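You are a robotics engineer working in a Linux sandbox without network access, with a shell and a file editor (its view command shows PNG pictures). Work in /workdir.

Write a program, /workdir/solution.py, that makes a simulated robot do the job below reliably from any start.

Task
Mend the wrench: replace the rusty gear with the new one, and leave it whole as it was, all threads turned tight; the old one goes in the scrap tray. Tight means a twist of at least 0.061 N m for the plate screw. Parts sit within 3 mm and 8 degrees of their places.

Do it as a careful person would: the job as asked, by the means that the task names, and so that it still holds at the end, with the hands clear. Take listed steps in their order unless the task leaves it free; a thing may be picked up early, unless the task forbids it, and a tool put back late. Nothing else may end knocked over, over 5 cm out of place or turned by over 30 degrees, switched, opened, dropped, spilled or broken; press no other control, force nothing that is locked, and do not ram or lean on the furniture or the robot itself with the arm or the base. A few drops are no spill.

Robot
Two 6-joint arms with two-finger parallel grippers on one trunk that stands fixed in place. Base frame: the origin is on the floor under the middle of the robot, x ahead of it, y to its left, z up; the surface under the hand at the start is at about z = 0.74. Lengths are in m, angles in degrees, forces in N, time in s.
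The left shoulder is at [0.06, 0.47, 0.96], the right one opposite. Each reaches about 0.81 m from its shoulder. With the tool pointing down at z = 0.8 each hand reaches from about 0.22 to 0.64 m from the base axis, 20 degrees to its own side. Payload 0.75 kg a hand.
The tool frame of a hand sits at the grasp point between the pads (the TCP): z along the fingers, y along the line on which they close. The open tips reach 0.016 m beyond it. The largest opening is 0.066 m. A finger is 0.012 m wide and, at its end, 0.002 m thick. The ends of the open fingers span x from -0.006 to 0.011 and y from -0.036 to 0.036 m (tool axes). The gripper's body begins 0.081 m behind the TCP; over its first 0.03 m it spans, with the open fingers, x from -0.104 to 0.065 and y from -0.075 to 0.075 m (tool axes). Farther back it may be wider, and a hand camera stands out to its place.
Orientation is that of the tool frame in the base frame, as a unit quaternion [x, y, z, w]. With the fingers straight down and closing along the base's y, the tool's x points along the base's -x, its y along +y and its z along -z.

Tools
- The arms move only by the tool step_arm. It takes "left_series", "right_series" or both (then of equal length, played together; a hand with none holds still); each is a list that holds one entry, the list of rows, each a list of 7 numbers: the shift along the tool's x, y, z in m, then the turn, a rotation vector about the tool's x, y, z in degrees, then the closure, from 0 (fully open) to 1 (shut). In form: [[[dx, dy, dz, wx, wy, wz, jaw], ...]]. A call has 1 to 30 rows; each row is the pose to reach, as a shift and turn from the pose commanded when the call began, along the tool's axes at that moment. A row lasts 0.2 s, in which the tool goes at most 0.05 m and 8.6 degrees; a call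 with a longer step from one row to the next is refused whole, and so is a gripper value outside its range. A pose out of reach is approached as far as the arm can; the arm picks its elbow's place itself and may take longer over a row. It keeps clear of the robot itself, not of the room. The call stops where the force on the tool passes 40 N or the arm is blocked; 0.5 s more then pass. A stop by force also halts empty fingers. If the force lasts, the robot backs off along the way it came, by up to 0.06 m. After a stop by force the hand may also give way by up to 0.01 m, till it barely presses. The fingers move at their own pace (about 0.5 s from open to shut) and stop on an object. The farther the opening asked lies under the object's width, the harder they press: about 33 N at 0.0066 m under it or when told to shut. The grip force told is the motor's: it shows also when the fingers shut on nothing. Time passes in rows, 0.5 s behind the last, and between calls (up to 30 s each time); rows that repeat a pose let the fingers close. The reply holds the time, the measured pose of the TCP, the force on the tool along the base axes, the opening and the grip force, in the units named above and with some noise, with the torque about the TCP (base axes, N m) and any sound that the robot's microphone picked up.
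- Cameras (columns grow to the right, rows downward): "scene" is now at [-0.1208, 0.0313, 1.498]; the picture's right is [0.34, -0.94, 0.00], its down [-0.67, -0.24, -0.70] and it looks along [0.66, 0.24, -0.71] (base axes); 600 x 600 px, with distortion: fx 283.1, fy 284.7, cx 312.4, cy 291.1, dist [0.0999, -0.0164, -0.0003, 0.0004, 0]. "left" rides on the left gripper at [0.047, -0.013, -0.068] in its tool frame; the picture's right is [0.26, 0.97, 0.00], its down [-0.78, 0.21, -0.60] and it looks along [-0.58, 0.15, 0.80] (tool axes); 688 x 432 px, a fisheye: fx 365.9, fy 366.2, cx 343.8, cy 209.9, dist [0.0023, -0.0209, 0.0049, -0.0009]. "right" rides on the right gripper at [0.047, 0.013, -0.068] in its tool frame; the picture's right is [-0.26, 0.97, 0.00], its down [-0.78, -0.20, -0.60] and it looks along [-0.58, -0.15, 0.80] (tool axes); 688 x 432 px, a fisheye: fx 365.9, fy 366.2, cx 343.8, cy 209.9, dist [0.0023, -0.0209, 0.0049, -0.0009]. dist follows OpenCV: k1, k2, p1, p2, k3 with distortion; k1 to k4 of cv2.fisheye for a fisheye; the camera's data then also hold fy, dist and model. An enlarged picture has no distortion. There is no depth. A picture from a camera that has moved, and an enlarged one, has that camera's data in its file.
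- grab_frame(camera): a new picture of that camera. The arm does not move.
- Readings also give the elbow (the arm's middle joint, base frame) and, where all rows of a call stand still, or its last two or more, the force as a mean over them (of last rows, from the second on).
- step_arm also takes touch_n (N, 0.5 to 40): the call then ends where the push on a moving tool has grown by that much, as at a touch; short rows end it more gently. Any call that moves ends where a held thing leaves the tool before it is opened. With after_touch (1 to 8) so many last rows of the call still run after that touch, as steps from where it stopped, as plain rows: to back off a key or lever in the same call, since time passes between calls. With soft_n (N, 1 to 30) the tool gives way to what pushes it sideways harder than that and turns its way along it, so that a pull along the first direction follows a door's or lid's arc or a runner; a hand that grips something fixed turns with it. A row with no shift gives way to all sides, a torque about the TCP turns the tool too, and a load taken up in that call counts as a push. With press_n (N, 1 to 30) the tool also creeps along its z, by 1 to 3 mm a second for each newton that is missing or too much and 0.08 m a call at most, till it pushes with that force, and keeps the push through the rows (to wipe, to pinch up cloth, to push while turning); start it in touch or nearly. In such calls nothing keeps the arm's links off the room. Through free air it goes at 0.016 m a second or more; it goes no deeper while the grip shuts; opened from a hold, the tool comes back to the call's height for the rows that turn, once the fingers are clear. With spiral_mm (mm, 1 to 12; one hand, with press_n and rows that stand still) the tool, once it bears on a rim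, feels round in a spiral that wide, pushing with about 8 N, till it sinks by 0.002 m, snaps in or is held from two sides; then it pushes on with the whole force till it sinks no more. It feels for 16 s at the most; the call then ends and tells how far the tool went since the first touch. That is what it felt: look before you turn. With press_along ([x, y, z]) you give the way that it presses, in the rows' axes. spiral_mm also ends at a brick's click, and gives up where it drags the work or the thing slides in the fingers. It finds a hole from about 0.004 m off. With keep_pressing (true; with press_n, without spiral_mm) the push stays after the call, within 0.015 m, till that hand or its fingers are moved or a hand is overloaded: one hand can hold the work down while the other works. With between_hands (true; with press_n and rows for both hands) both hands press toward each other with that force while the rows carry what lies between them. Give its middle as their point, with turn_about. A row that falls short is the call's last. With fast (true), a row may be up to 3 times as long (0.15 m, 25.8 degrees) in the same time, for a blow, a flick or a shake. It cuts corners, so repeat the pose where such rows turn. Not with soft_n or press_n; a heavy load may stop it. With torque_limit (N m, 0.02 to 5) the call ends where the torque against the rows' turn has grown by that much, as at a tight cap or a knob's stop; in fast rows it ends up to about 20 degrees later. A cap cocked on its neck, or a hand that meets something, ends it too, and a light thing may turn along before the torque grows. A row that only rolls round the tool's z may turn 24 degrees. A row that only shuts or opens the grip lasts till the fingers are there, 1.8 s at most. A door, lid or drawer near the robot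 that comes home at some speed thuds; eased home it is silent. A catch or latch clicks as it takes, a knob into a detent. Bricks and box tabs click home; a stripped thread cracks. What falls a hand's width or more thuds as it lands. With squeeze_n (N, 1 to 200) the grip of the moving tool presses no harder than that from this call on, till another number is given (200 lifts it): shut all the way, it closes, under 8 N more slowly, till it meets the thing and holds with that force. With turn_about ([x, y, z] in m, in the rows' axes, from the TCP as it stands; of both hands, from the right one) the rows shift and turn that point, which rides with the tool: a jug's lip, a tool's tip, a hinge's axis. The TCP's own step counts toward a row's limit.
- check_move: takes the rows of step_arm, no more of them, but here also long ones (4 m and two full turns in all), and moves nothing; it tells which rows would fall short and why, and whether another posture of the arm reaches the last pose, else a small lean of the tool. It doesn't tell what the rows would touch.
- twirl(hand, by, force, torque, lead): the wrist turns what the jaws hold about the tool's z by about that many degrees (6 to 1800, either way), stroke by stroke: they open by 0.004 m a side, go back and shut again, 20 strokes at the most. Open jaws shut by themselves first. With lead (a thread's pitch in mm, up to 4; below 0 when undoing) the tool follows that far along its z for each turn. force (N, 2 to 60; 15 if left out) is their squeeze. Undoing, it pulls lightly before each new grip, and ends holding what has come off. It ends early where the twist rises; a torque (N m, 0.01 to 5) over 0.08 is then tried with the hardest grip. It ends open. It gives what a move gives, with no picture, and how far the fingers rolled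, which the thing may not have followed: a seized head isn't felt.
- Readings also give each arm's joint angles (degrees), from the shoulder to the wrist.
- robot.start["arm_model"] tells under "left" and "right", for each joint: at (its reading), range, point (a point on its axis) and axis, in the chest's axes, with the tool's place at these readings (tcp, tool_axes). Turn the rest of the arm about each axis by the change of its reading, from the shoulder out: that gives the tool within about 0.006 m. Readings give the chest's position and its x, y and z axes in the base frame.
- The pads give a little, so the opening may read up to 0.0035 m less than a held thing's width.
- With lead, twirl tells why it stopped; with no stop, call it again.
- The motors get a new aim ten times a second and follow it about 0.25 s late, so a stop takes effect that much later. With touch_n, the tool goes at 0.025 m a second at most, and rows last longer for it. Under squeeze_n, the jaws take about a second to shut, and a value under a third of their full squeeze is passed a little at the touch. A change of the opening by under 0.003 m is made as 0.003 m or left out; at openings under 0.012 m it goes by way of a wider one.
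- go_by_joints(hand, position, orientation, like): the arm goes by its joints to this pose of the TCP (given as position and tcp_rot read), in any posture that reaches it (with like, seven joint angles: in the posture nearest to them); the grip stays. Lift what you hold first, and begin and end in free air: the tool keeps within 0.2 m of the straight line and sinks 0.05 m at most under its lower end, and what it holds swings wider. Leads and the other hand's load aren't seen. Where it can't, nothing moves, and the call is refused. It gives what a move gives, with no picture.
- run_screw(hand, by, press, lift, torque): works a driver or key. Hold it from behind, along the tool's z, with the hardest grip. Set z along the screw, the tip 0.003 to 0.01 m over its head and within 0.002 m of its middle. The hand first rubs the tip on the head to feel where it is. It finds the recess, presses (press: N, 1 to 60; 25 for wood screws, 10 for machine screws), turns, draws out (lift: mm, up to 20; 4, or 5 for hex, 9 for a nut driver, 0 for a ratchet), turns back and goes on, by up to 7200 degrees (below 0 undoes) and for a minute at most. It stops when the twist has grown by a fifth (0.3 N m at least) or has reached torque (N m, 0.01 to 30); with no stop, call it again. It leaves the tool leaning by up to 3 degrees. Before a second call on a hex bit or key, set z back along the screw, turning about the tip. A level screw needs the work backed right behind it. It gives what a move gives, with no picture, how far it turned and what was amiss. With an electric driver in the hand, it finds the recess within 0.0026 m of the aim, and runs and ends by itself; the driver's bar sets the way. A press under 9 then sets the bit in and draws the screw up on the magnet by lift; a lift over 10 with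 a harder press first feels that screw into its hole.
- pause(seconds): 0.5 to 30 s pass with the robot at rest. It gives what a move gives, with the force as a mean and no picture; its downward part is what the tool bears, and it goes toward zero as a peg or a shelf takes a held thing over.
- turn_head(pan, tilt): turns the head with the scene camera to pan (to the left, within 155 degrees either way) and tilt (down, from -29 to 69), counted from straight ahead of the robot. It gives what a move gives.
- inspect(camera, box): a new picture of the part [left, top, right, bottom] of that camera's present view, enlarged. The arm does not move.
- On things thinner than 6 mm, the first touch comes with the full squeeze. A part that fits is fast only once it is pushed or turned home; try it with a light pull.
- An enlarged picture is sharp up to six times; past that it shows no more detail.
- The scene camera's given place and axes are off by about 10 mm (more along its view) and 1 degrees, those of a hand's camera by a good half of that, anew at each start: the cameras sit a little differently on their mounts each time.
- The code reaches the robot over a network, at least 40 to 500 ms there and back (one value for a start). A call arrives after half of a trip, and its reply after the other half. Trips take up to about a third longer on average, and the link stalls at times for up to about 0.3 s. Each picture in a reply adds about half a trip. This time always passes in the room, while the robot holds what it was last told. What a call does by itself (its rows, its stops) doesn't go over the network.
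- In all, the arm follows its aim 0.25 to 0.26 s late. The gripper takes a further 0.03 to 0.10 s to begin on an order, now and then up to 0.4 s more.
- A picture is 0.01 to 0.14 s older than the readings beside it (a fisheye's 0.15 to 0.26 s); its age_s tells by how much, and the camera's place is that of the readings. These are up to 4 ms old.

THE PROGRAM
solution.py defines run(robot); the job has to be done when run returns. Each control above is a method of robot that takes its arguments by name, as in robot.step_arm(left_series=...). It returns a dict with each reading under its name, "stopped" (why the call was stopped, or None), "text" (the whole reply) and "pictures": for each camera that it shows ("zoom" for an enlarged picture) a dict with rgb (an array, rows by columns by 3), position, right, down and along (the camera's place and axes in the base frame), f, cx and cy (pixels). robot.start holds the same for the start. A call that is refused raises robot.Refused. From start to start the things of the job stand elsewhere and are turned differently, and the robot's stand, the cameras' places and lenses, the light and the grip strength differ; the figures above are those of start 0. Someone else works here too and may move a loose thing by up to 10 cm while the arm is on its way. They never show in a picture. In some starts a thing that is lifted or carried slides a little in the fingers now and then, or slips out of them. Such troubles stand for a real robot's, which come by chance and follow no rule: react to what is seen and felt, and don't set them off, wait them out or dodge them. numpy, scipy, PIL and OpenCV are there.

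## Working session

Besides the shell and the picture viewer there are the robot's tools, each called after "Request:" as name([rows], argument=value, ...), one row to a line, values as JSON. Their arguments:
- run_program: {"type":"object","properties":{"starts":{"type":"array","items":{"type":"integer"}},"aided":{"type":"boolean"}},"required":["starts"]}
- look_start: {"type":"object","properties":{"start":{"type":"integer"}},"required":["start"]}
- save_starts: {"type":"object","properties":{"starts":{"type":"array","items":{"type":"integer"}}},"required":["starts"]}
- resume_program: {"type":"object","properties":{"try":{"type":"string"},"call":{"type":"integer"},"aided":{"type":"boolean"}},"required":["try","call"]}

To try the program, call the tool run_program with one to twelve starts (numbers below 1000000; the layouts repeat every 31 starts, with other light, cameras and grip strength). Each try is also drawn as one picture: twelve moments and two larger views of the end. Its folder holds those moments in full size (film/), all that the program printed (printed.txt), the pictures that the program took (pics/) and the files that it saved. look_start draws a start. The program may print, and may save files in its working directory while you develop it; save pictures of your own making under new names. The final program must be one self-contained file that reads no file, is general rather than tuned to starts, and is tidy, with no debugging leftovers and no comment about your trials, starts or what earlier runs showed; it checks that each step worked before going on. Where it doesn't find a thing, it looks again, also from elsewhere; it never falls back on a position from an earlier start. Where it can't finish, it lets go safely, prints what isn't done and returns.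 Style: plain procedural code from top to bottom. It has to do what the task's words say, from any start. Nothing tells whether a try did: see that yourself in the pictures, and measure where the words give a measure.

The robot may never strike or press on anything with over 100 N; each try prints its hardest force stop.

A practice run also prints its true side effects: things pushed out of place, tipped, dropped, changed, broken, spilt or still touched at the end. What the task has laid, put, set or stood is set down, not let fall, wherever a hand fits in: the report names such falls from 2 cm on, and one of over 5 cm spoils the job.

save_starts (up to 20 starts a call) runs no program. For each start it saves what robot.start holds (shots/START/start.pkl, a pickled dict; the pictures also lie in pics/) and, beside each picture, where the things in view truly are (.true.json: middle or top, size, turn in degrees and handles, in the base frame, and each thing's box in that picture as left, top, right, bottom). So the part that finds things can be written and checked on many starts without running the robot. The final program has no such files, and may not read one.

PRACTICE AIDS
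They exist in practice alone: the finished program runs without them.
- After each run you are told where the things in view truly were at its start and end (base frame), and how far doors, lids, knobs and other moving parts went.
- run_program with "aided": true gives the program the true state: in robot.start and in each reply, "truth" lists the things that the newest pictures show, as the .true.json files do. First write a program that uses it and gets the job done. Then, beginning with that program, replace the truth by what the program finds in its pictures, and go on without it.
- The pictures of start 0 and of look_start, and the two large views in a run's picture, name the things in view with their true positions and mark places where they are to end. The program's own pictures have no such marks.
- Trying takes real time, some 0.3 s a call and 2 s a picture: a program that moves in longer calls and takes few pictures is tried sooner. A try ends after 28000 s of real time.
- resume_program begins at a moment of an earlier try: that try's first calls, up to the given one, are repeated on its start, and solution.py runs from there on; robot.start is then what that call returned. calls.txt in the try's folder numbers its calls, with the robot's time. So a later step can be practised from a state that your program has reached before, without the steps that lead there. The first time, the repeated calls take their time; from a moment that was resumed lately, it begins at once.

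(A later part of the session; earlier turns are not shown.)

```bash
cd /workdir; cat src/d_kin.py src/e_things.py src/f_arm.py
```

```text
# ---------------------------------------------------------------- arm kinematics

JOINTS = [0, 1, 3, 4, 5, 6]


def arm_of(start, hand):
    model = start["arm_model"][hand]
    chest = frame(start["chest position"], squared_up(np.array(start["chest axes"]).T))
    return {"at": np.array(model["at"])[JOINTS] * DEG,
            "range": np.array(model["range"])[JOINTS] * DEG,
            "point": carry(chest, np.array(model["point"])[JOINTS]),
            "axis": unit(np.array(model["axis"])[JOINTS]) @ chest[:3, :3].T,
            "tool": chest @ frame(model["tcp"], squared_up(np.array(model["tool_axes"]).T))}


def forward(arm, angles):
    """The tool's pose at these joint angles, and its Jacobian."""
    pose, axes, points = np.eye(4), [], []
    spins = turn(arm["axis"] * (angles - arm["at"])[:, None])
    for axis, point, spin in zip(arm["axis"], arm["point"], spins):
        axes.append(pose[:3, :3] @ axis)
        points.append(carry(pose, point))
        pose = pose @ frame(point - spin @ point, spin)
    pose = pose @ arm["tool"]
    return pose, np.hstack([np.cross(axes, pose[:3, 3] - np.array(points)), axes]).T


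def angles_for(arm, goal, angles):
    """The joint angles nearest to the given ones that put the tool at, or near, the goal."""
    for _ in range(50):
        pose, jacobian = forward(arm, angles)
        error = gap(goal, pose)
        if np.abs(error).max() < 1e-6:
            break
        change = np.linalg.solve(jacobian.T @ jacobian + 1e-7 * np.eye(6), jacobian.T @ error)
        angles = np.clip(angles + change * min(1, 0.25 / np.abs(change).max()), *arm["range"].T)
    return angles


def overreach(arm, goal):
    """How far the wrist lies beyond easy reach, with the tool at the goal."""
    shoulder, elbow, wrist = arm["point"][[1, 2, 4]]
    reach = 0.978 * (np.linalg.norm(elbow - shoulder) + np.linalg.norm(wrist - elbow))
    return np.linalg.norm(carry(goal @ inverse(arm["tool"]), wrist) - shoulder) - reach


# ---------------------------------------------------------------- the things of the job
# The board's frame has its origin on the mat under the gear's axis; the wrench's handle lies along -y.

MAT_EDGE = oblong(-123, 193, -428.5, 288) * MM
STEM = np.array([0, -29.25, 0]) * MM
TABLE_TOP, BODY_TOP, PLATE_TOP = -12 * MM, 28 * MM, 32 * MM


def block(x0, x1, y0, y1, height):
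    return prism(oblong(x0, x1, y0, y1) * MM, 0, height * MM, WARM, WARM, WARM, fillet=0.9 * MM)


def finger(side):
    tip = np.array([[-1.46, -0.06, 16], [8.57, -0.06, 16], [8.57, 1.64, 16], [-1.46, 1.64, 16]])
    root = tip + 40 * np.array([[-0.354, 0.099, -1], [0.115, 0.099, -1], [0.197, 0.446, -1], [-0.354, 0.446, -1]])
    heel = np.array([[-32, 0, -62], [22, 0, -62], [22, 45, -62], [-32, 45, -62], [18, 26, -30]])
    tip, root, heel = (c * [MM, side * MM, MM] for c in (tip, root, heel))
    normal = unit(np.cross(np.roll(tip, -1, 0) - tip, root - tip))
    normal *= np.sign(np.sum(normal * (tip - tip.mean(0)), 1))[:, None]
    edges = [edge(tip[i], tip[(i + 1) % 4], UP, normal[i], DARK, pitch=0.5 * MM) for i in range(4)]
    edges += [edge(tip[i], root[i], normal[i - 1], normal[i], DARK, pitch=MM) for i in range(4)]
    return [piece(edges, np.vstack([tip, root])), piece([], np.vstack([root, heel]))]


def gear(outline, facet):
    angle = np.arange(96) * np.pi / 48
    zigzag = np.tile([21.77, 20.4], 48)[:, None] * np.stack([np.cos(angle), np.sin(angle)], 1)
    facets = [line_on_top(carry(yawed(yaw), [[out, -6, 0], [out, 6, 0]])[:, :2] * MM, z * MM, facet, 0.75 * MM, False)
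              for yaw in (0, 90, 180, 270) for out, z in ((8.15, 55), (9.5, 53.6))]
    top = 54.8 * MM if outline else 53.4 * MM
    return [prism(oblong(-9.5, 9.5, -9.5, 9.5) * MM, 34 * MM, top, outline, outline, fillet=1.5 * MM),
            prism(disc(13.15 * MM, 24), 21.7 * MM, 34 * MM, side=outline),
            prism(disc((21.7 if outline else 20) * MM), 0, 21.2 * MM, side=outline),
            line_on_top(zigzag * MM, 21.7 * MM, ANY), *facets]


BOARD = [line_on_top(MAT_EDGE, 0, MAT, pitch=8 * MM),
         block(32.65, 43.6, -8, 16, 11), block(-43.6, -32.65, -8, 16, 11), block(-10, 10, 32.7, 42.7, 11),
         block(14.8, 25.5, -247.4, -223.4, 11), block(-25.5, -14.8, -247.4, -223.4, 11),
         block(-10, 10, -282, -272, 11), block(83, 107, -270, -205, 9),
         block(-110, -50, 107, 113, 8), block(-110, -50, 167, 173, 8)]
BODY = [prism(pear(32, 23, 45.1) * MM, 0, BODY_TOP, top=ANY, crease=ANY),
        prism(oblong(-14, 14, -270, -68) * MM, 0, 25 * MM),
        line_on_top(np.roll(oblong(-12.95, 12.95, -35.9, -24), 1, 0) * MM, BODY_TOP, DARK, closed=False)]
PAWL = [prism(oblong(-2.42, 2.42, -3.6, 3.6) * MM, BODY_TOP, 40.5 * MM, top=ANY, side=ANY, crease=ANY, pitch=0.6 * MM),
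        line_on_top(oblong(-1.43, 1.43, -2.62, 2.62) * MM, 42 * MM, ANY, pitch=0.6 * MM)]
PLATE = [prism(pear(30, 21, 45.1) * MM, 0, 4 * MM, top=ANY, foot=ANY), prism(disc(17.5 * MM, 24), 4 * MM, 12 * MM),
         line_on_top(disc(4.75 * MM) + STEM[:2], 4 * MM, ANY, 0.6 * MM), line_on_top(disc(13.75 * MM), 12 * MM, ANY)]
LEVER = [prism(disc(7 * MM), 0.3 * MM, 13 * MM, RED, RED, fillet=0.5 * MM, pitch=MM),
         prism(np.array([[-2.4, -24.9], [2.4, -24.9], [3.95, -5], [-3.95, -5]]) * MM, 0.3 * MM, 13 * MM, RED, RED,
               fillet=0.5 * MM, pitch=MM)]
SCREW = [prism(disc(4.25 * MM, 32), 0, 4.5 * MM, ANY, ANY, ANY, ANY, fillet=0.4 * MM, pitch=0.5 * MM),
         prism(disc(2.45 * MM, 16), -12.5 * MM, 0, side=ANY, pitch=0.5 * MM),
         line_on_top(disc(2.15 * MM, 24), 4.5 * MM, ANY, 0.5 * MM)]
TRAY = [prism(disc(10 * MM, 16) + np.repeat(oblong(40, -40, 47.5, -47.5) * MM, 4, 0), 0, 28 * MM,
              top=WARM, foot=WARM, fillet=MM, pitch=3 * MM)]
FINGERS = {side: finger(side) for side in (-1, 1)}
PALM = np.vstack([*grid(-104, 66, -78, 79, -68, 13), *grid(20, 70, -37, 12, -52, 12)]) * MM
SHAPES = {"board": BOARD, "body": BODY, "pawl": PAWL, "plate": PLATE, "lever": LEVER, "tray": TRAY,
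          "near screw": SCREW, "far screw": SCREW, "rusty gear": gear(ANY, NONE), "new gear": gear(NONE, ANY)}

# What each part of the whole wrench sits on, and where.
SEATS = {"pawl": ("body", STEM), "plate": ("body", UP * BODY_TOP), "lever": ("pawl", UP * PLATE_TOP),
         "rusty gear": ("body", UP * 6 * MM), "new gear": ("body", UP * 6 * MM),
         "near screw": ("plate", np.array([-12, -50, 4]) * MM), "far screw": ("plate", np.array([12, -50, 4]) * MM)}
SCREWS, GEARS = ("near screw", "far screw"), ("rusty gear", "new gear")


# ---------------------------------------------------------------- the robot and its errors
# cell.errors holds the left arm's joint offsets and sag, its camera's mount and the board's pose.
# A joint only moves once its command leads it by cell.slack, give or take its FRICTION.

cell = SimpleNamespace()
OFFSET, SAG, MOUNT, PLACE = (slice(i, i + 6) for i in (0, 6, 12, 18))
ERROR_SIZES = np.r_[np.array([2, 2, 2, 2.5, 2, 2.5, 0.01, 1, 1, 1, 1, 0.01]) * DEG,
                    np.full(3, 6 * MM), np.full(3, 0.7 * DEG), np.full(3, 15 * MM), np.array([0.1, 0.1, 1.5]) * DEG]
SLACK = np.array([0, -0.7, 0.25, 0.25, -0.47, 0]) * DEG
FRICTION = np.array([0.37, 0.88, 0.6, 0.25, 0.37, 0.45]) * DEG
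LAG_PER_NEWTON = np.array([0, 0.1, 0.075, 0, 0, 0]) * DEG
JOINT_EASE = np.array([0.15, 20, 0.4, 20, 20, 20]) * DEG
STRIDE = np.repeat([8 * MM, 2 * DEG], 3)
WIDEST, CLEAR, MARGIN = 66 * MM, 70 * MM, 14 * MM
TIPS = UP * 16 * MM
DOWN = frame(axes=np.diag([-1.0, 1.0, -1.0]))


class Unfinished(Exception):
    """A step that did not work."""


class Dropped(Exception):
    """The held thing has left the fingers."""


def order(control, **arguments):
    cell.reading = getattr(cell.robot, control)(**arguments)
    cell.heard.update(sound for sound in ("pop", "snap") if sound in cell.reading["text"])
    return cell.reading


def read_pose(hand="left"):
    return frame(cell.reading[hand + "_position"], Rotation.from_quat(cell.reading[hand + "_tcp_rot"]).as_matrix())


def read_angles(hand="left"):
    """The joint readings, their rounding mended with the reading of the tool's pose."""
    angles = np.array(cell.reading[hand + "_joint angles"])[JOINTS] * DEG
    pose, jacobian = forward(cell.arms[hand], angles)
    weighted = jacobian.T * np.repeat([100, 1], 3)
    return angles + np.linalg.solve(weighted @ jacobian + np.eye(6), weighted @ gap(read_pose(hand), pose))


def read_lag():
    angles = read_angles()
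    return angles_for(cell.arms["left"], cell.command["left"], angles) - angles


def opening():
    return cell.reading["left_width"]


def board_pose():
    return nudged(cell.board, cell.errors[PLACE]) @ frame(-cell.trim)


def mount_pose():
    return nudged(cell.mount, cell.errors[MOUNT])


def weight_levers(angles):
    pose, jacobian = forward(cell.arms["left"], angles)
    return jacobian[2] + np.cross(jacobian[3:].T, pose[:3, :3] @ [-0.01, 0, -0.12])[:, 2]


def true_angles(angles):
    return angles + cell.errors[OFFSET] + cell.errors[SAG] * weight_levers(angles)


def tool_pose(angles=None):
    """Where the left tool truly is, in the board's frame."""
    angles = read_angles() if angles is None else angles
    return inverse(board_pose()) @ forward(cell.arms["left"], true_angles(angles))[0]


def angles_at(goal, near):
    """The joint readings that put the left tool at this pose in the board's frame."""
    angles = angles_for(cell.arms["left"], board_pose() @ goal, near)
    return 2 * angles - true_angles(angles)


def moved_over(lever):
    """Turns a step of a rigid body at one point into its step at the point that lies lever from there."""
    matrix = np.eye(6)
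    matrix[:3, 3:] = np.cross(lever, np.eye(3))
    return matrix


def camera_model(angles):
    """The hand camera's pose in the board's frame (in the tool's, without angles) and its slopes by the errors."""
    slopes = np.zeros((6, len(ERROR_SIZES)))
    if angles is None:
        slopes[:, MOUNT] = np.eye(6)
        return mount_pose(), slopes
    tool, jacobian = forward(cell.arms["left"], true_angles(angles))
    camera, board = tool @ mount_pose(), board_pose()
    slopes[:, OFFSET] = moved_over(camera[:3, 3] - tool[:3, 3]) @ jacobian
    slopes[:, SAG] = slopes[:, OFFSET] * weight_levers(angles)
    slopes[:, MOUNT] = np.kron(np.eye(2), tool[:3, :3])
    slopes[:, PLACE] = -moved_over(camera[:3, 3] - board[:3, 3])
    return inverse(board) @ camera, np.kron(np.eye(2), board[:3, :3].T) @ slopes


def calibrate(angles, camera):
    """Add a sighting of the hand camera's pose, and fit the errors to all sightings so far."""
    weight = np.linalg.inv(camera["doubt"] + (spread(0.05, 0.02) if angles is None else spread(0.15, 0.05)))
    cell.sightings.append((angles, camera["pose"], weight))
    for round_ in range(4):
        normal = np.diag(ERROR_SIZES ** -2.0)
        pull = -normal @ cell.errors
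        for angles, pose, weight in cell.sightings:
            expected, slopes = camera_model(angles)
            miss = gap(pose, expected)
            trust = 1 / (1 + miss @ weight @ miss / 25) if round_ else 1
            normal += trust * slopes.T @ weight @ slopes
            pull += trust * slopes.T @ weight @ miss
        cell.error_doubt = np.linalg.inv(normal)
        cell.errors = cell.errors + cell.error_doubt @ pull


# ---------------------------------------------------------------- where things are
# cell.places gives for each thing what it is on (None for the table) and its pose there.

def place_of(name):
    if name in (None, "hand"):
        return tool_pose() if name else frame()
    on, pose = cell.places[name]
    return place_of(on) @ pose


def bottom_of(name):
    """The hand, or the lowest thing of the pile that this one is part of."""
    return bottom_of(cell.places[name][0]) if name != "hand" and cell.places[name][0] else name


def attach(name, on):
    cell.places[name] = (on, inverse(place_of(on)) @ place_of(name))


def seat_of(name):
    return place_of(SEATS[name][0]) @ frame(SEATS[name][1])


def held():
    return next((name for name, (on, _) in cell.places.items() if on == "hand"), None)


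def corners_of(name):
    return np.vstack([part["corners"] for part in solids(SHAPES[name])])


def middle_of(name):
    return carry(place_of(name), corners_of(name).mean(0))


def is_loose(name):
    return name not in cell.places or cell.places[name][0] is None


def ground(points):
    """The height of the board, or of the table, under each point."""
    on_board = (points[..., :2] > MAT_EDGE.min(0) - 8 * MM) & (points[..., :2] < MAT_EDGE.max(0) + 8 * MM)
    return np.where(on_board.all(-1), 0, TABLE_TOP)


def skyline(points, margin, but=None):
    """The height of what stands within the margin of each point, leaving out one thing."""
    heights = ground(points)
    for name in cell.places:
        for part in solids(SHAPES[name]) if name != but and bottom_of(name) != "hand" else []:
            corners = carry(place_of(name), part["corners"])
            sides = ConvexHull(corners[:, :2]).equations
            near = (points[..., :2] @ sides[:, :2].T + sides[:, 2]).max(-1) < margin
            heights[near] = np.maximum(heights[near], corners[:, 2].max())
    return heights


def lacking(poses, width, margin=MARGIN, but=None):
    """How far the tool must rise from each pose till the hand and its load clear everything by the margin."""
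    fingers = [np.linspace(*np.split(shape[0]["corners"], 2), 7).reshape(-1, 3) + [0, side * width / 2, 0]
               for side, shape in FINGERS.items()]
    load = [carry(inverse(tool_pose()) @ place_of(n), corners_of(n)) for n in cell.places if bottom_of(n) == "hand"]
    points = np.array([carry(pose, np.vstack([PALM, *fingers, *load])) for pose in poses])
    return (skyline(points, 0.75 * margin, but) + margin - points[..., 2]).max(1)


def working_point():
    """The foot of what the fingers hold, or else their tips, in the tool's frame."""
    return cell.places[held()][1][:3, 3] if held() else TIPS


# ---------------------------------------------------------------- moving

def upright(place, yaw):
    return frame(place) @ yawed(yaw) @ DOWN


def raised(pose, height):
    return frame(UP * height) @ pose


def leaned(goal):
    """The goal, leaned outward about the fingertips as far as the arm's reach demands."""
    arm, tips = cell.arms["left"], frame(carry(goal, TIPS))
    axis = unit(np.cross(tips[:3, 3] - carry(inverse(board_pose()), arm["point"][1]), UP))
    for angle in np.arange(0, 40, 0.25) * DEG:
        pose = tips @ frame(axes=turn(axis * angle)) @ inverse(tips) @ goal
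        if overreach(arm, board_pose() @ pose) < 0:
            break
    return pose


def play(hand, rows, end, **options):
    """Play the rows, which lead to the end pose; returns why the arm stopped, or None."""
    rows = [[*map(float, row), cell.jaw[hand]] for row in rows]
    stopped = order("step_arm", **{hand + "_series": [rows]}, **options)["stopped"]
    cell.command[hand] = end
    if stopped or "out of reach" in cell.reading["text"] or np.linalg.norm(gap(end, read_pose(hand))[3:]) > 15 * DEG:
        cell.command[hand] = read_pose(hand)
        cell.slack *= hand != "left"
    if hand == "left" and held() and opening() < cell.grip - 4 * MM:
        raise Dropped
    return stopped


def send(hand, poses, width=None, hold=0):
    """Command these poses of the base frame in turn; returns why the arm stopped, or None."""
    if width is not None:
        cell.jaw[hand] = 1 - width / WIDEST
    path, last = [], cell.command[hand]
    for pose in poses + poses[-1:] * hold:
        step = gap(pose, last)
        count = int(max(np.linalg.norm(step[:3]) / 0.045, np.linalg.norm(step[3:]) / (8.3 * DEG))) + 1
        path += [nudged(last, step * (i + 1) / count) for i in range(count)]
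        last = pose
    for part in (path[first:first + 20] for first in range(0, len(path), 20)):
        steps = [inverse(cell.command[hand]) @ pose for pose in part]
        if play(hand, [np.r_[step[:3, 3], turn_vector(step) / DEG] for step in steps], part[-1]):
            break
    return cell.reading["stopped"]


def set_jaws(width):
    send("left", [cell.command["left"]], width)


def relax():
    """Ease the command to where no joint is about to slip."""
    send("left", [forward(cell.arms["left"], read_angles() + cell.slack)[0]])


def roll(degrees, width, **options):
    """Set the jaws, then roll the left wrist; a positive roll tightens a screw."""
    cell.jaw["left"] = 1 - width / WIDEST
    turns = np.r_[np.linspace(0, degrees, int(abs(degrees) / 23.9) + 2), degrees]
    return play("left", [[0, 0, 0, 0, 0, t] for t in turns], cell.command["left"] @ yawed(degrees), **options)


def roll_for(goal):
    """The wrist's roll at this pose of the tool in the board's frame."""
    arm, goal = cell.arms["left"], board_pose() @ goal
    out = goal[:3, 3] - arm["point"][0]
    return np.angle(-(goal[0, 0] + 1j * goal[1, 0]) / (out[0] + 1j * out[1])) - cell.errors[OFFSET][5]


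def within_reach(goal):
    """Whether the left arm can take this pose, and stay clear of a straight wrist and of the ends of its roll."""
    if overreach(cell.arms["left"], board_pose() @ goal) > 0:
        return False
    angles = angles_at(goal, np.r_[read_angles()[:3], 0, 70 * DEG, roll_for(goal)])
    return abs(angles[3]) < 75 * DEG and angles[4] > 15 * DEG and abs(angles[5]) < 165 * DEG


def push(hand="left"):
    """The upward force that a hand reads, the joints' friction included."""
    return cell.reading.get(hand + "_mean force", cell.reading[hand + "_contact_force"])[2]


def note_slack(moved):
    """Learn the slack of the joints that have just moved freely, by these angles."""
    if not cell.reading["stopped"] and -11 < push() < 4.5:
        cell.slack += 0.5 * (np.abs(moved) > 0.25 * DEG) * (read_lag() - np.sign(moved) * FRICTION - cell.slack)


def way(goal):
    """The left tool's poses from where it is straight to a goal in the board's frame."""
    start = tool_pose()
    step = gap(goal, start)
    yaw = turn_vector(goal @ inverse(start))[2]
    yaw += 2 * np.pi * np.round((roll_for(goal) - read_angles()[5] - yaw) / (2 * np.pi))
    step[3:] = turn_vector(yawed(-yaw / DEG) @ goal @ inverse(start))
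    pace = 12 * MM if held() else 25 * MM
    count = int(max(np.linalg.norm(step[:3]) / pace, abs(yaw) / (7.5 * DEG), np.linalg.norm(step[3:]) / (5 * DEG))) + 1
    return [nudged(nudged(start, step * part), np.r_[0, 0, 0, 0, 0, yaw * part])
            for part in np.r_[np.arange(count), count - 0.25, count] / count]


def follow(poses, width=None):
    """Move the left tool along a way, allowing for the joints' friction."""
    angles, lag, commands = read_angles(), read_lag(), []
    for pose in poses[1:]:
        before, angles = angles, angles_at(pose, angles)
        share = np.clip(np.abs(angles - before) / (0.3 * DEG), 0, 1)
        lag += share * (cell.slack + np.sign(angles - before) * FRICTION - lag)
        commands.append(forward(cell.arms["left"], angles + lag)[0])
    send("left", commands, width, hold=1)
    note_slack(angles - before)


def glide(goal, width=None):
    follow(way(leaned(goal)), width)


def travel(goal, width=None):
    """Go to the goal, or as near above it as is safe, passing over all that is in the way. A load is carried low."""
    for least in (0 if held() else CLEAR, 2 * CLEAR):
        poses = way(leaned(goal))
        heights = np.array([carry(pose, TIPS)[2] for pose in poses])
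        lack = np.maximum(lacking(poses, width or opening()), 0)
        level = np.maximum(heights + maximum_filter1d(lack, 3), least)
        rises = np.minimum(np.maximum.accumulate(level), np.maximum.accumulate(level[::-1])[::-1]) - heights
        arch = [leaned(raised(pose, rise)) for pose, rise in zip(poses, rises)]
        if rises[0] > 4 * MM:
            glide(arch[0])
        follow(arch, width)
        if np.linalg.norm(miss(arch[-1])[:3]) < 15 * MM:
            if rises[-1] > lack[-1] + 4 * MM:
                glide(raised(poses[-1], lack[-1]))
            return


def miss(goal):
    """The step from the tool to the goal, taken at the working point."""
    return gap(goal @ frame(working_point()), tool_pose() @ frame(working_point()))


def steer(goal, rise, force=0.0):
    """One small step: the tool rises (or sinks) by so much, presses harder by force, and makes for the goal's axis.

    The wrist does most of the sideways work and the shoulder the height, since the big joints stick.
    """
    arm, angles, lag = cell.arms["left"], read_angles(), read_lag()
    step = np.clip(miss(goal), -STRIDE, STRIDE)
    step[2] = rise
    tool, jacobian = forward(arm, true_angles(angles))
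    jacobian = np.kron(np.eye(2), board_pose()[:3, :3].T) @ moved_over(tool[:3, :3] @ working_point()) @ jacobian
    weighted = jacobian.T @ np.linalg.inv(spread(0.1, 0.5))
    change = np.linalg.solve(weighted @ jacobian + np.diag(JOINT_EASE ** -2.0), weighted @ step)
    lag[3:] = cell.slack[3:] = np.clip(0.7 * cell.slack[3:] + 0.3 * lag[3:], -1.2 * DEG, 1.2 * DEG)
    if rise:
        brink = cell.slack[1] - np.sign(rise) * (FRICTION[1] - 0.25 * DEG)
        lag[1] = min(lag[1], brink) if rise > 0 else max(lag[1], brink)
    send("left", [forward(arm, angles + change + lag + force * LAG_PER_NEWTON)[0]], hold=2)
    note_slack((read_angles() - angles) * (np.arange(6) < 3))


def centre(goal, within=0.5 * MM):
    """Bring the working point onto the goal's axis."""
    for _ in range(4):
        if np.linalg.norm(miss(goal)[:2]) > within:
            steer(goal, 0)


def lower(goal, force=5.5, pace=3 * MM):
    """Sink along the goal's axis; returns whether the tool got there before it met something."""
    for _ in range(40):
        left = -miss(goal)[2]
        if left < 0.5 * MM:
            return True
        steer(goal, -np.clip(left / 2, min(left, pace), 4 * pace))
        if push() > force:
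            break
    return False


def lift(goal, pace=8 * MM, force=20):
    """Rise along the goal's axis; returns whether the tool got there without pulling hard."""
    for _ in range(20):
        if miss(goal)[2] < 0:
            return True
        steer(goal, min(pace, miss(goal)[2] + 2 * MM))
        if push() < -force:
            break
    return False
```

```bash
cd /workdir; cat src/g_eye.py
```

```text
# ---------------------------------------------------------------- looking

def enlarged(name, picture, camera, point, radius):
    """An enlarged picture of what lies within the radius round a point."""
    seen = carry(inverse(camera), point)
    size = np.array(picture["rgb"].shape[1::-1])
    half = np.clip(picture["f"] * radius / np.linalg.norm(seen), size[0] / 12, size[1] / 2 - 1)
    middle = np.clip(project(picture, seen), half, size - half)
    box = [int(v) for v in (*(middle - half), *(middle + half))]
    return cell.robot.inspect(camera=name, box=box)["pictures"]["zoom"]


def from_above(picture, camera, points):
    """The colours that the picture shows at a grid of points."""
    pixels = project(picture, carry(inverse(camera), points)).astype(np.float32)
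    return cv2.remap(cv2.GaussianBlur(picture["rgb"], (0, 0), 0.8), pixels, None, cv2.INTER_LINEAR).astype(float) + 3


def is_mat(colours):
    red, green, blue = np.moveaxis(colours, -1, 0)
    return (blue > 1.3 * red) & (green > 1.1 * red) & (blue > 40)


def has_tint(name, colours):
    """Where the colours are those of this thing."""
    red, green, blue = np.moveaxis(colours, -1, 0)
    light = colours.mean(-1) / np.median(np.r_[colours[is_mat(colours)].ravel(), 80])
    warm = np.log(red / blue)
    return {"lever": (red > 2 * green) & (green < 1.35 * blue),
            "tray": (red > 1.6 * green) & (green > 1.35 * blue) & (light > 0.7),
            "plate": (light < 0.5) & (np.abs(warm) < 0.4),
            "new gear": (light > 1.2) & (np.abs(warm) < 0.3),
            "rusty gear": (red > 1.35 * green) & (green > 1.1 * blue) & (light < 0.9)}[name]


def blobs(mask, least=1):
    """The mask's connected parts, largest first."""
    count, labels, stats, _ = cv2.connectedComponentsWithStats(mask.astype(np.uint8))
    return [labels == i for i in sorted(range(1, count), key=lambda i: -stats[i, 4]) if stats[i, 4] >= least]


def thing(shape, on, pose, doubt=None):
    return {"shape": shape, "on": on, "pose": pose, "doubt": spread(0, 0) if doubt is None else doubt}


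def flat(shift_mm, turn_deg):
    """The doubt of a thing that can only slide and turn on a level top."""
    return spread([shift_mm, shift_mm, 0], [0, 0, turn_deg])


def known_things(doubts):
    """The board, the wrench, what is held, and the loose things that have a doubt."""
    names = [n for n in cell.places if bottom_of(n) in ("board", "body", "hand", *doubts)]
    return {n: thing(shape_of(n, place_of(n)), *cell.places[n], doubts.get(n)) for n in names}


def shape_of(name, pose):
    """The new gear's sides mirror the mat while it stands, and only show an outline once it has fallen over."""
    return SHAPES["rusty gear"] if name == "new gear" and pose[2, 2] < 0.7 else SHAPES[name]


def finger_things(on, outlined):
    return {f"finger {side}": thing(shape if outlined else bare(shape), on, frame([0, side * opening() / 2, 0]))
            for side, shape in FINGERS.items()}


def find_board():
    """Find the board in the scene camera; returns its rough pose in the base frame, or None."""
    picture = cell.robot.grab_frame(camera="scene")["pictures"]["scene"]
    camera = told_camera(picture)
    points = grid(0.1, 0.9, -0.7, 0.7, 0.75, 3 * MM)
    for mat in blobs(is_mat(from_above(picture, camera, points)), 8000)[:2]:
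        middle, sides, angle = cv2.minAreaRect(points[mat][:, :2].astype(np.float32))
        yaw = (angle + 90 * (sides[0] > sides[1]) + 90) % 180 - 90
        close = enlarged("scene", picture, camera, [*middle, 0.75], 0.4)
        for half_turn in (0, 180):
            board = frame([*middle, 0.75]) @ yawed(yaw + half_turn) @ frame([*-MAT_EDGE.mean(0), 0])
            things = {"camera": thing([], None, inverse(board) @ camera, spread(12, 0.8)), **known_things({})}
            result = fit([close], things)
            if result["board"]["share"] > 0.6:
                cell.overview = {**close, "eye": result["camera"]["pose"]}
                return camera @ inverse(cell.overview["eye"])
    return None


def look_at_fingers():
    picture = cell.robot.grab_frame(camera="left")["pictures"]["left"]
    camera, slopes = camera_model(None)
    fingers = finger_things(None, True)
    doubt = slopes @ cell.error_doubt @ slopes.T + spread(1, 0.3)
    result = fit([picture], {"camera": thing([], None, camera, doubt), **fingers})
    seen = min(result[name]["share"] for name in fingers) > 0.6
    if seen:
        calibrate(None, result["camera"])
    return seen


def take_pictures(point, radius):
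    """The hand camera's view once the arm has come to rest, and the same enlarged round a point."""
    order("pause", seconds=0.5)
    cell.pictures = [cell.robot.grab_frame(camera="left")["pictures"]["left"]]
    if point is not None:
        cell.pictures.append(enlarged("left", cell.pictures[0], camera_model(read_angles())[0], point, radius))


def look(point=None, radius=0.05, doubts=None):
    """Look, and correct the arm's errors and the things' places. Returns the names of the things recognised.

    doubts tells for some things how far off their places may be.
    """
    doubts = {"body": flat(0.7, 0.25), **(doubts or {})}
    cell.trim = np.zeros(3)
    take_pictures(point, radius)
    camera, slopes = camera_model(read_angles())
    doubt = slopes @ cell.error_doubt @ slopes.T + spread(0.5, 0.15)
    result = fit(cell.pictures, {"camera": thing([], None, camera, doubt),
                                 "hand": thing([], "camera", inverse(mount_pose())),
                                 **finger_things("hand", False), **known_things(doubts)})
    camera = result["camera"]["pose"]
    fingers = [(t["shape"], camera @ inverse(mount_pose()) @ t["pose"]) for t in finger_things(None, False).values()]
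    cell.views = [{**picture, "eye": camera, "fingers": fingers} for picture in cell.pictures]
    seen = [name for name in cell.places if name in result and result[name]["share"] > 0.55]
    if "board" in seen and result["board"]["shown"] > 100:
        calibrate(read_angles(), result["camera"])
    if point is not None:
        cell.trim = carry(camera @ inverse(camera_model(read_angles())[0]), point) - point
    for name in set(doubts) & {"body", *seen}:
        cell.places[name] = (cell.places[name][0], result[name]["pose"])
    return seen


def identify(name, on, guesses, doubt, views):
    """Fit a thing to the views from each guess of its pose, and keep the best fit if it is good."""
    things = {n: {**t, "shape": bare(t["shape"])} for n, t in known_things({}).items() if name not in (n, t["on"])}
    things.update(hand=thing([], None, tool_pose()), camera=thing([], None, frame()))
    results = [fit(views, {**things, name: thing(shape_of(name, guess), on, guess, doubt)})[name] for guess in guesses]
    good = [r for r in results if r["shown"] > 35 * len(views) and r["share"] > (0.5 if name in SCREWS else 0.6)
            and (name not in GEARS or any(tint_share(name, r["pose"], view) > 0.3 for view in views))]
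    if good:
        cell.places[name] = (on, max(good, key=lambda r: r["shown"] * (r["share"] - 0.4))["pose"])
    return bool(good)


def silhouette(view, things):
    """The pixels of an enlarged view that these shapes cover, at their poses."""
    mask = np.zeros(view["rgb"].shape[:2], np.uint8)
    for shape, pose in things:
        for part in solids(shape):
            corners = carry(inverse(view["eye"]) @ pose, part["corners"])
            corners[:, 2] = np.maximum(corners[:, 2], 5 * MM)
            cv2.fillConvexPoly(mask, cv2.convexHull(project(view, corners).round().astype(np.int32)), 1)
    return mask > 0


def tint_share(name, pose, view):
    """How much of what a thing at this pose covers in an enlarged view has its tint."""
    covered = silhouette(view, [(SHAPES[name], pose)]) & ~silhouette(view, view["fingers"])
    return np.sum(has_tint(name, view["rgb"] + 3.0) & covered) / max(covered.sum(), 1)


def tint_votes(name, view):
    """A small copy of an enlarged view, and how much each of its pixels speaks for the thing."""
    scale = 108 / len(view["rgb"])
    small = {"rgb": cv2.resize(view["rgb"], None, fx=scale, fy=scale, interpolation=cv2.INTER_AREA), "eye": view["eye"],
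             **{key: view[key] * scale for key in ("f", "cx", "cy")}}
    others = silhouette(small, [(SHAPES[n], place_of(n)) for n in cell.places if bottom_of(n) != name])
    votes = np.where(has_tint(name, small["rgb"] + 3.0), 1, -0.5)
    return small, votes * np.where(others, 0.5, 1) * ~silhouette(small, view["fingers"])


def tumbled_guesses(name, views, place):
    """Poses, in any attitude, at which a thing near this place covers the patches of its tint in the views."""
    def score(pose):
        points = carry(pose, corners - middle)
        sunk = max((ground(points) - points[:, 2]).max() - MM, 0)
        shown = [(SHAPES[name], pose @ frame(-middle))]
        return sum(votes[silhouette(view, shown)].sum() for view, votes in maps) - 20 * sunk / MM

    draw, corners, maps = np.random.default_rng(0), corners_of(name), [tint_votes(name, view) for view in views]
    middle, size = corners.mean(0), np.ptp(corners, axis=0).max()
    poses = [frame([*draw.normal(place[:2], 12 * MM), draw.uniform(5, 50) * MM], turn(draw.normal(size=3) * attitudes))
             for attitudes in [2, 2, [0.3, 0.3, 3]] * 200]
    climbers = [[score(pose), pose] for pose in poses]
    for count, reach in ((160, 0.6), (80, 0.35), (40, 0.2), (24, 0.1), (24, 0.05)):
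        climbers = sorted(climbers, key=lambda climber: -climber[0])[:count]
        for climber in climbers * (1400 // count):
            pose = nudged(climber[1], draw.normal(size=6) * reach * np.repeat([size / 4, 1], 3) * draw.random())
            climber[:] = max(climber, [score(pose), pose], key=lambda tried: tried[0])
    return [pose @ frame(-middle) for _, pose in sorted(climbers, key=lambda climber: -climber[0])]


def patches(name, view):
    """Rough poses for a thing, from the patches of its tint in a view, the large ones with mat round them first."""
    corners = corners_of(name)
    points = grid(-0.19, 0.19, -0.25, 0.32, min(corners[:, 2].max(), 22 * MM), 1.5 * MM)
    colours = from_above(view, view["eye"], points)
    mask = has_tint(name, colours) & (colours.max(-1) > 4)
    for other, pose in view.get("fingers", []) + [(BODY, place_of("body"))] * (name == "new gear"):
        mask[mask] = ~hidden(points[mask], view["eye"][:3, 3], other, pose)
    area = np.prod(np.ptp(corners, axis=0)[:2]) / (1.5 * MM) ** 2
    found = []
    for blob in blobs(cv2.morphologyEx(mask.astype(np.uint8), cv2.MORPH_OPEN, np.ones((3, 3))), area / 8):
        middle, sides, angle = cv2.minAreaRect(points[blob][:, :2].astype(np.float32))
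        around = (cv2.dilate(blob.astype(np.uint8), np.ones((21, 21))) > 0) & ~blob
        if blob.sum() < 2 * area:
            pose = frame([*middle, 0]) @ yawed(angle + 90 * (sides[0] > sides[1]))
            found.append((min(sides) * is_mat(colours[around]).mean(), pose))
    return [pose for _, pose in sorted(found, key=lambda patch: -patch[0])]


def gear_guesses(place):
    """The poses at which a gear near this place would have its teeth where the last view shows them."""
    points = grid(-0.05, 0.05, -0.05, 0.05, 21.7 * MM, 0.35 * MM) + [*place[:2], 0]
    ring = grid(-66, 67, -66, 67, 0, 1) @ [0.35 * MM, 0.35j * MM, 0]
    teeth = np.exp(-0.5 * ((np.abs(ring) - 21.1 * MM) / (0.5 * MM)) ** 2 - 48j * np.angle(ring))
    response = fftconvolve(np.log(from_above(cell.views[-1], cell.views[-1]["eye"], points).mean(2)), teeth, "same")
    best = np.unravel_index(np.abs(response).argmax(), response.shape)
    pose = frame(points[best] - UP * 21.7 * MM) @ yawed(-np.angle(response[best]) / 48 / DEG)
    return [pose @ yawed(7.5 * i) for i in range(12)]


def recognise(name, place, views):
    """Make out a loose thing that stands upright near this place."""
    if name in GEARS:
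        return identify(name, None, gear_guesses(place), flat(0.4, 0.5), views)
    if name in cell.places and identify(name, None, [place_of(name)], spread([2, 2, 0.3], [0.5, 0.5, 3]), views):
        return True
    corners = corners_of(name)
    middle = (corners.min(0) + corners.max(0)) / 2 * [1, 1, 0]
    guesses = [pose @ yawed(yaw) @ frame(-middle) for pose in patches(name, cell.views[0]) for yaw in (0, 180)
               if np.linalg.norm(pose[:2, 3] - place[:2]) < 45 * MM]
    return identify(name, None, guesses, flat(3, 6), views)


def socket_contrast(pose, views):
    """How much darker than its rim the middle of the hub's top is, for a lever at this pose."""
    face = grid(-5.5, 5.6, -5.5, 5.6, 13, 0.25)
    x, y = np.abs(face[..., 0]), np.abs(face[..., 1])
    middle, rim = (x < 2) & (y < 3.2), ((x > 3.2) | (y > 4.4)) & (np.hypot(x, y) < 5.8)
    shades = [np.log(from_above(view, view["eye"], carry(pose, face * MM))).mean(2) for view in views
              if unit(carry(inverse(pose), view["eye"][:3, 3]) - UP * 13 * MM)[2] > 0.18]
    return np.median([np.median(shade[rim]) - np.median(shade[middle]) for shade in shades] or 0.1)


def ball_contrasts(name):
    """How plainly each face of a gear's square drive shows the detent ball; NaN for the faces turned away."""
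    view, face = cell.views[-1], grid(-3.5, 3.6, 41.8, 48.9, -9.5, 0.25)[..., [0, 2, 1]] * MM
    contrasts = np.full(4, np.nan)
    for i in range(4):
        pose = place_of(name) @ yawed(90 * i)
        if unit(carry(inverse(pose), view["eye"][:3, 3]) - face[14, 14])[1] < -0.18:
            shade = np.log(from_above(view, view["eye"], carry(pose, face)))
            contrasts[i] = np.abs(shade - cv2.GaussianBlur(shade, (0, 0), 6)).mean()
    return contrasts
```

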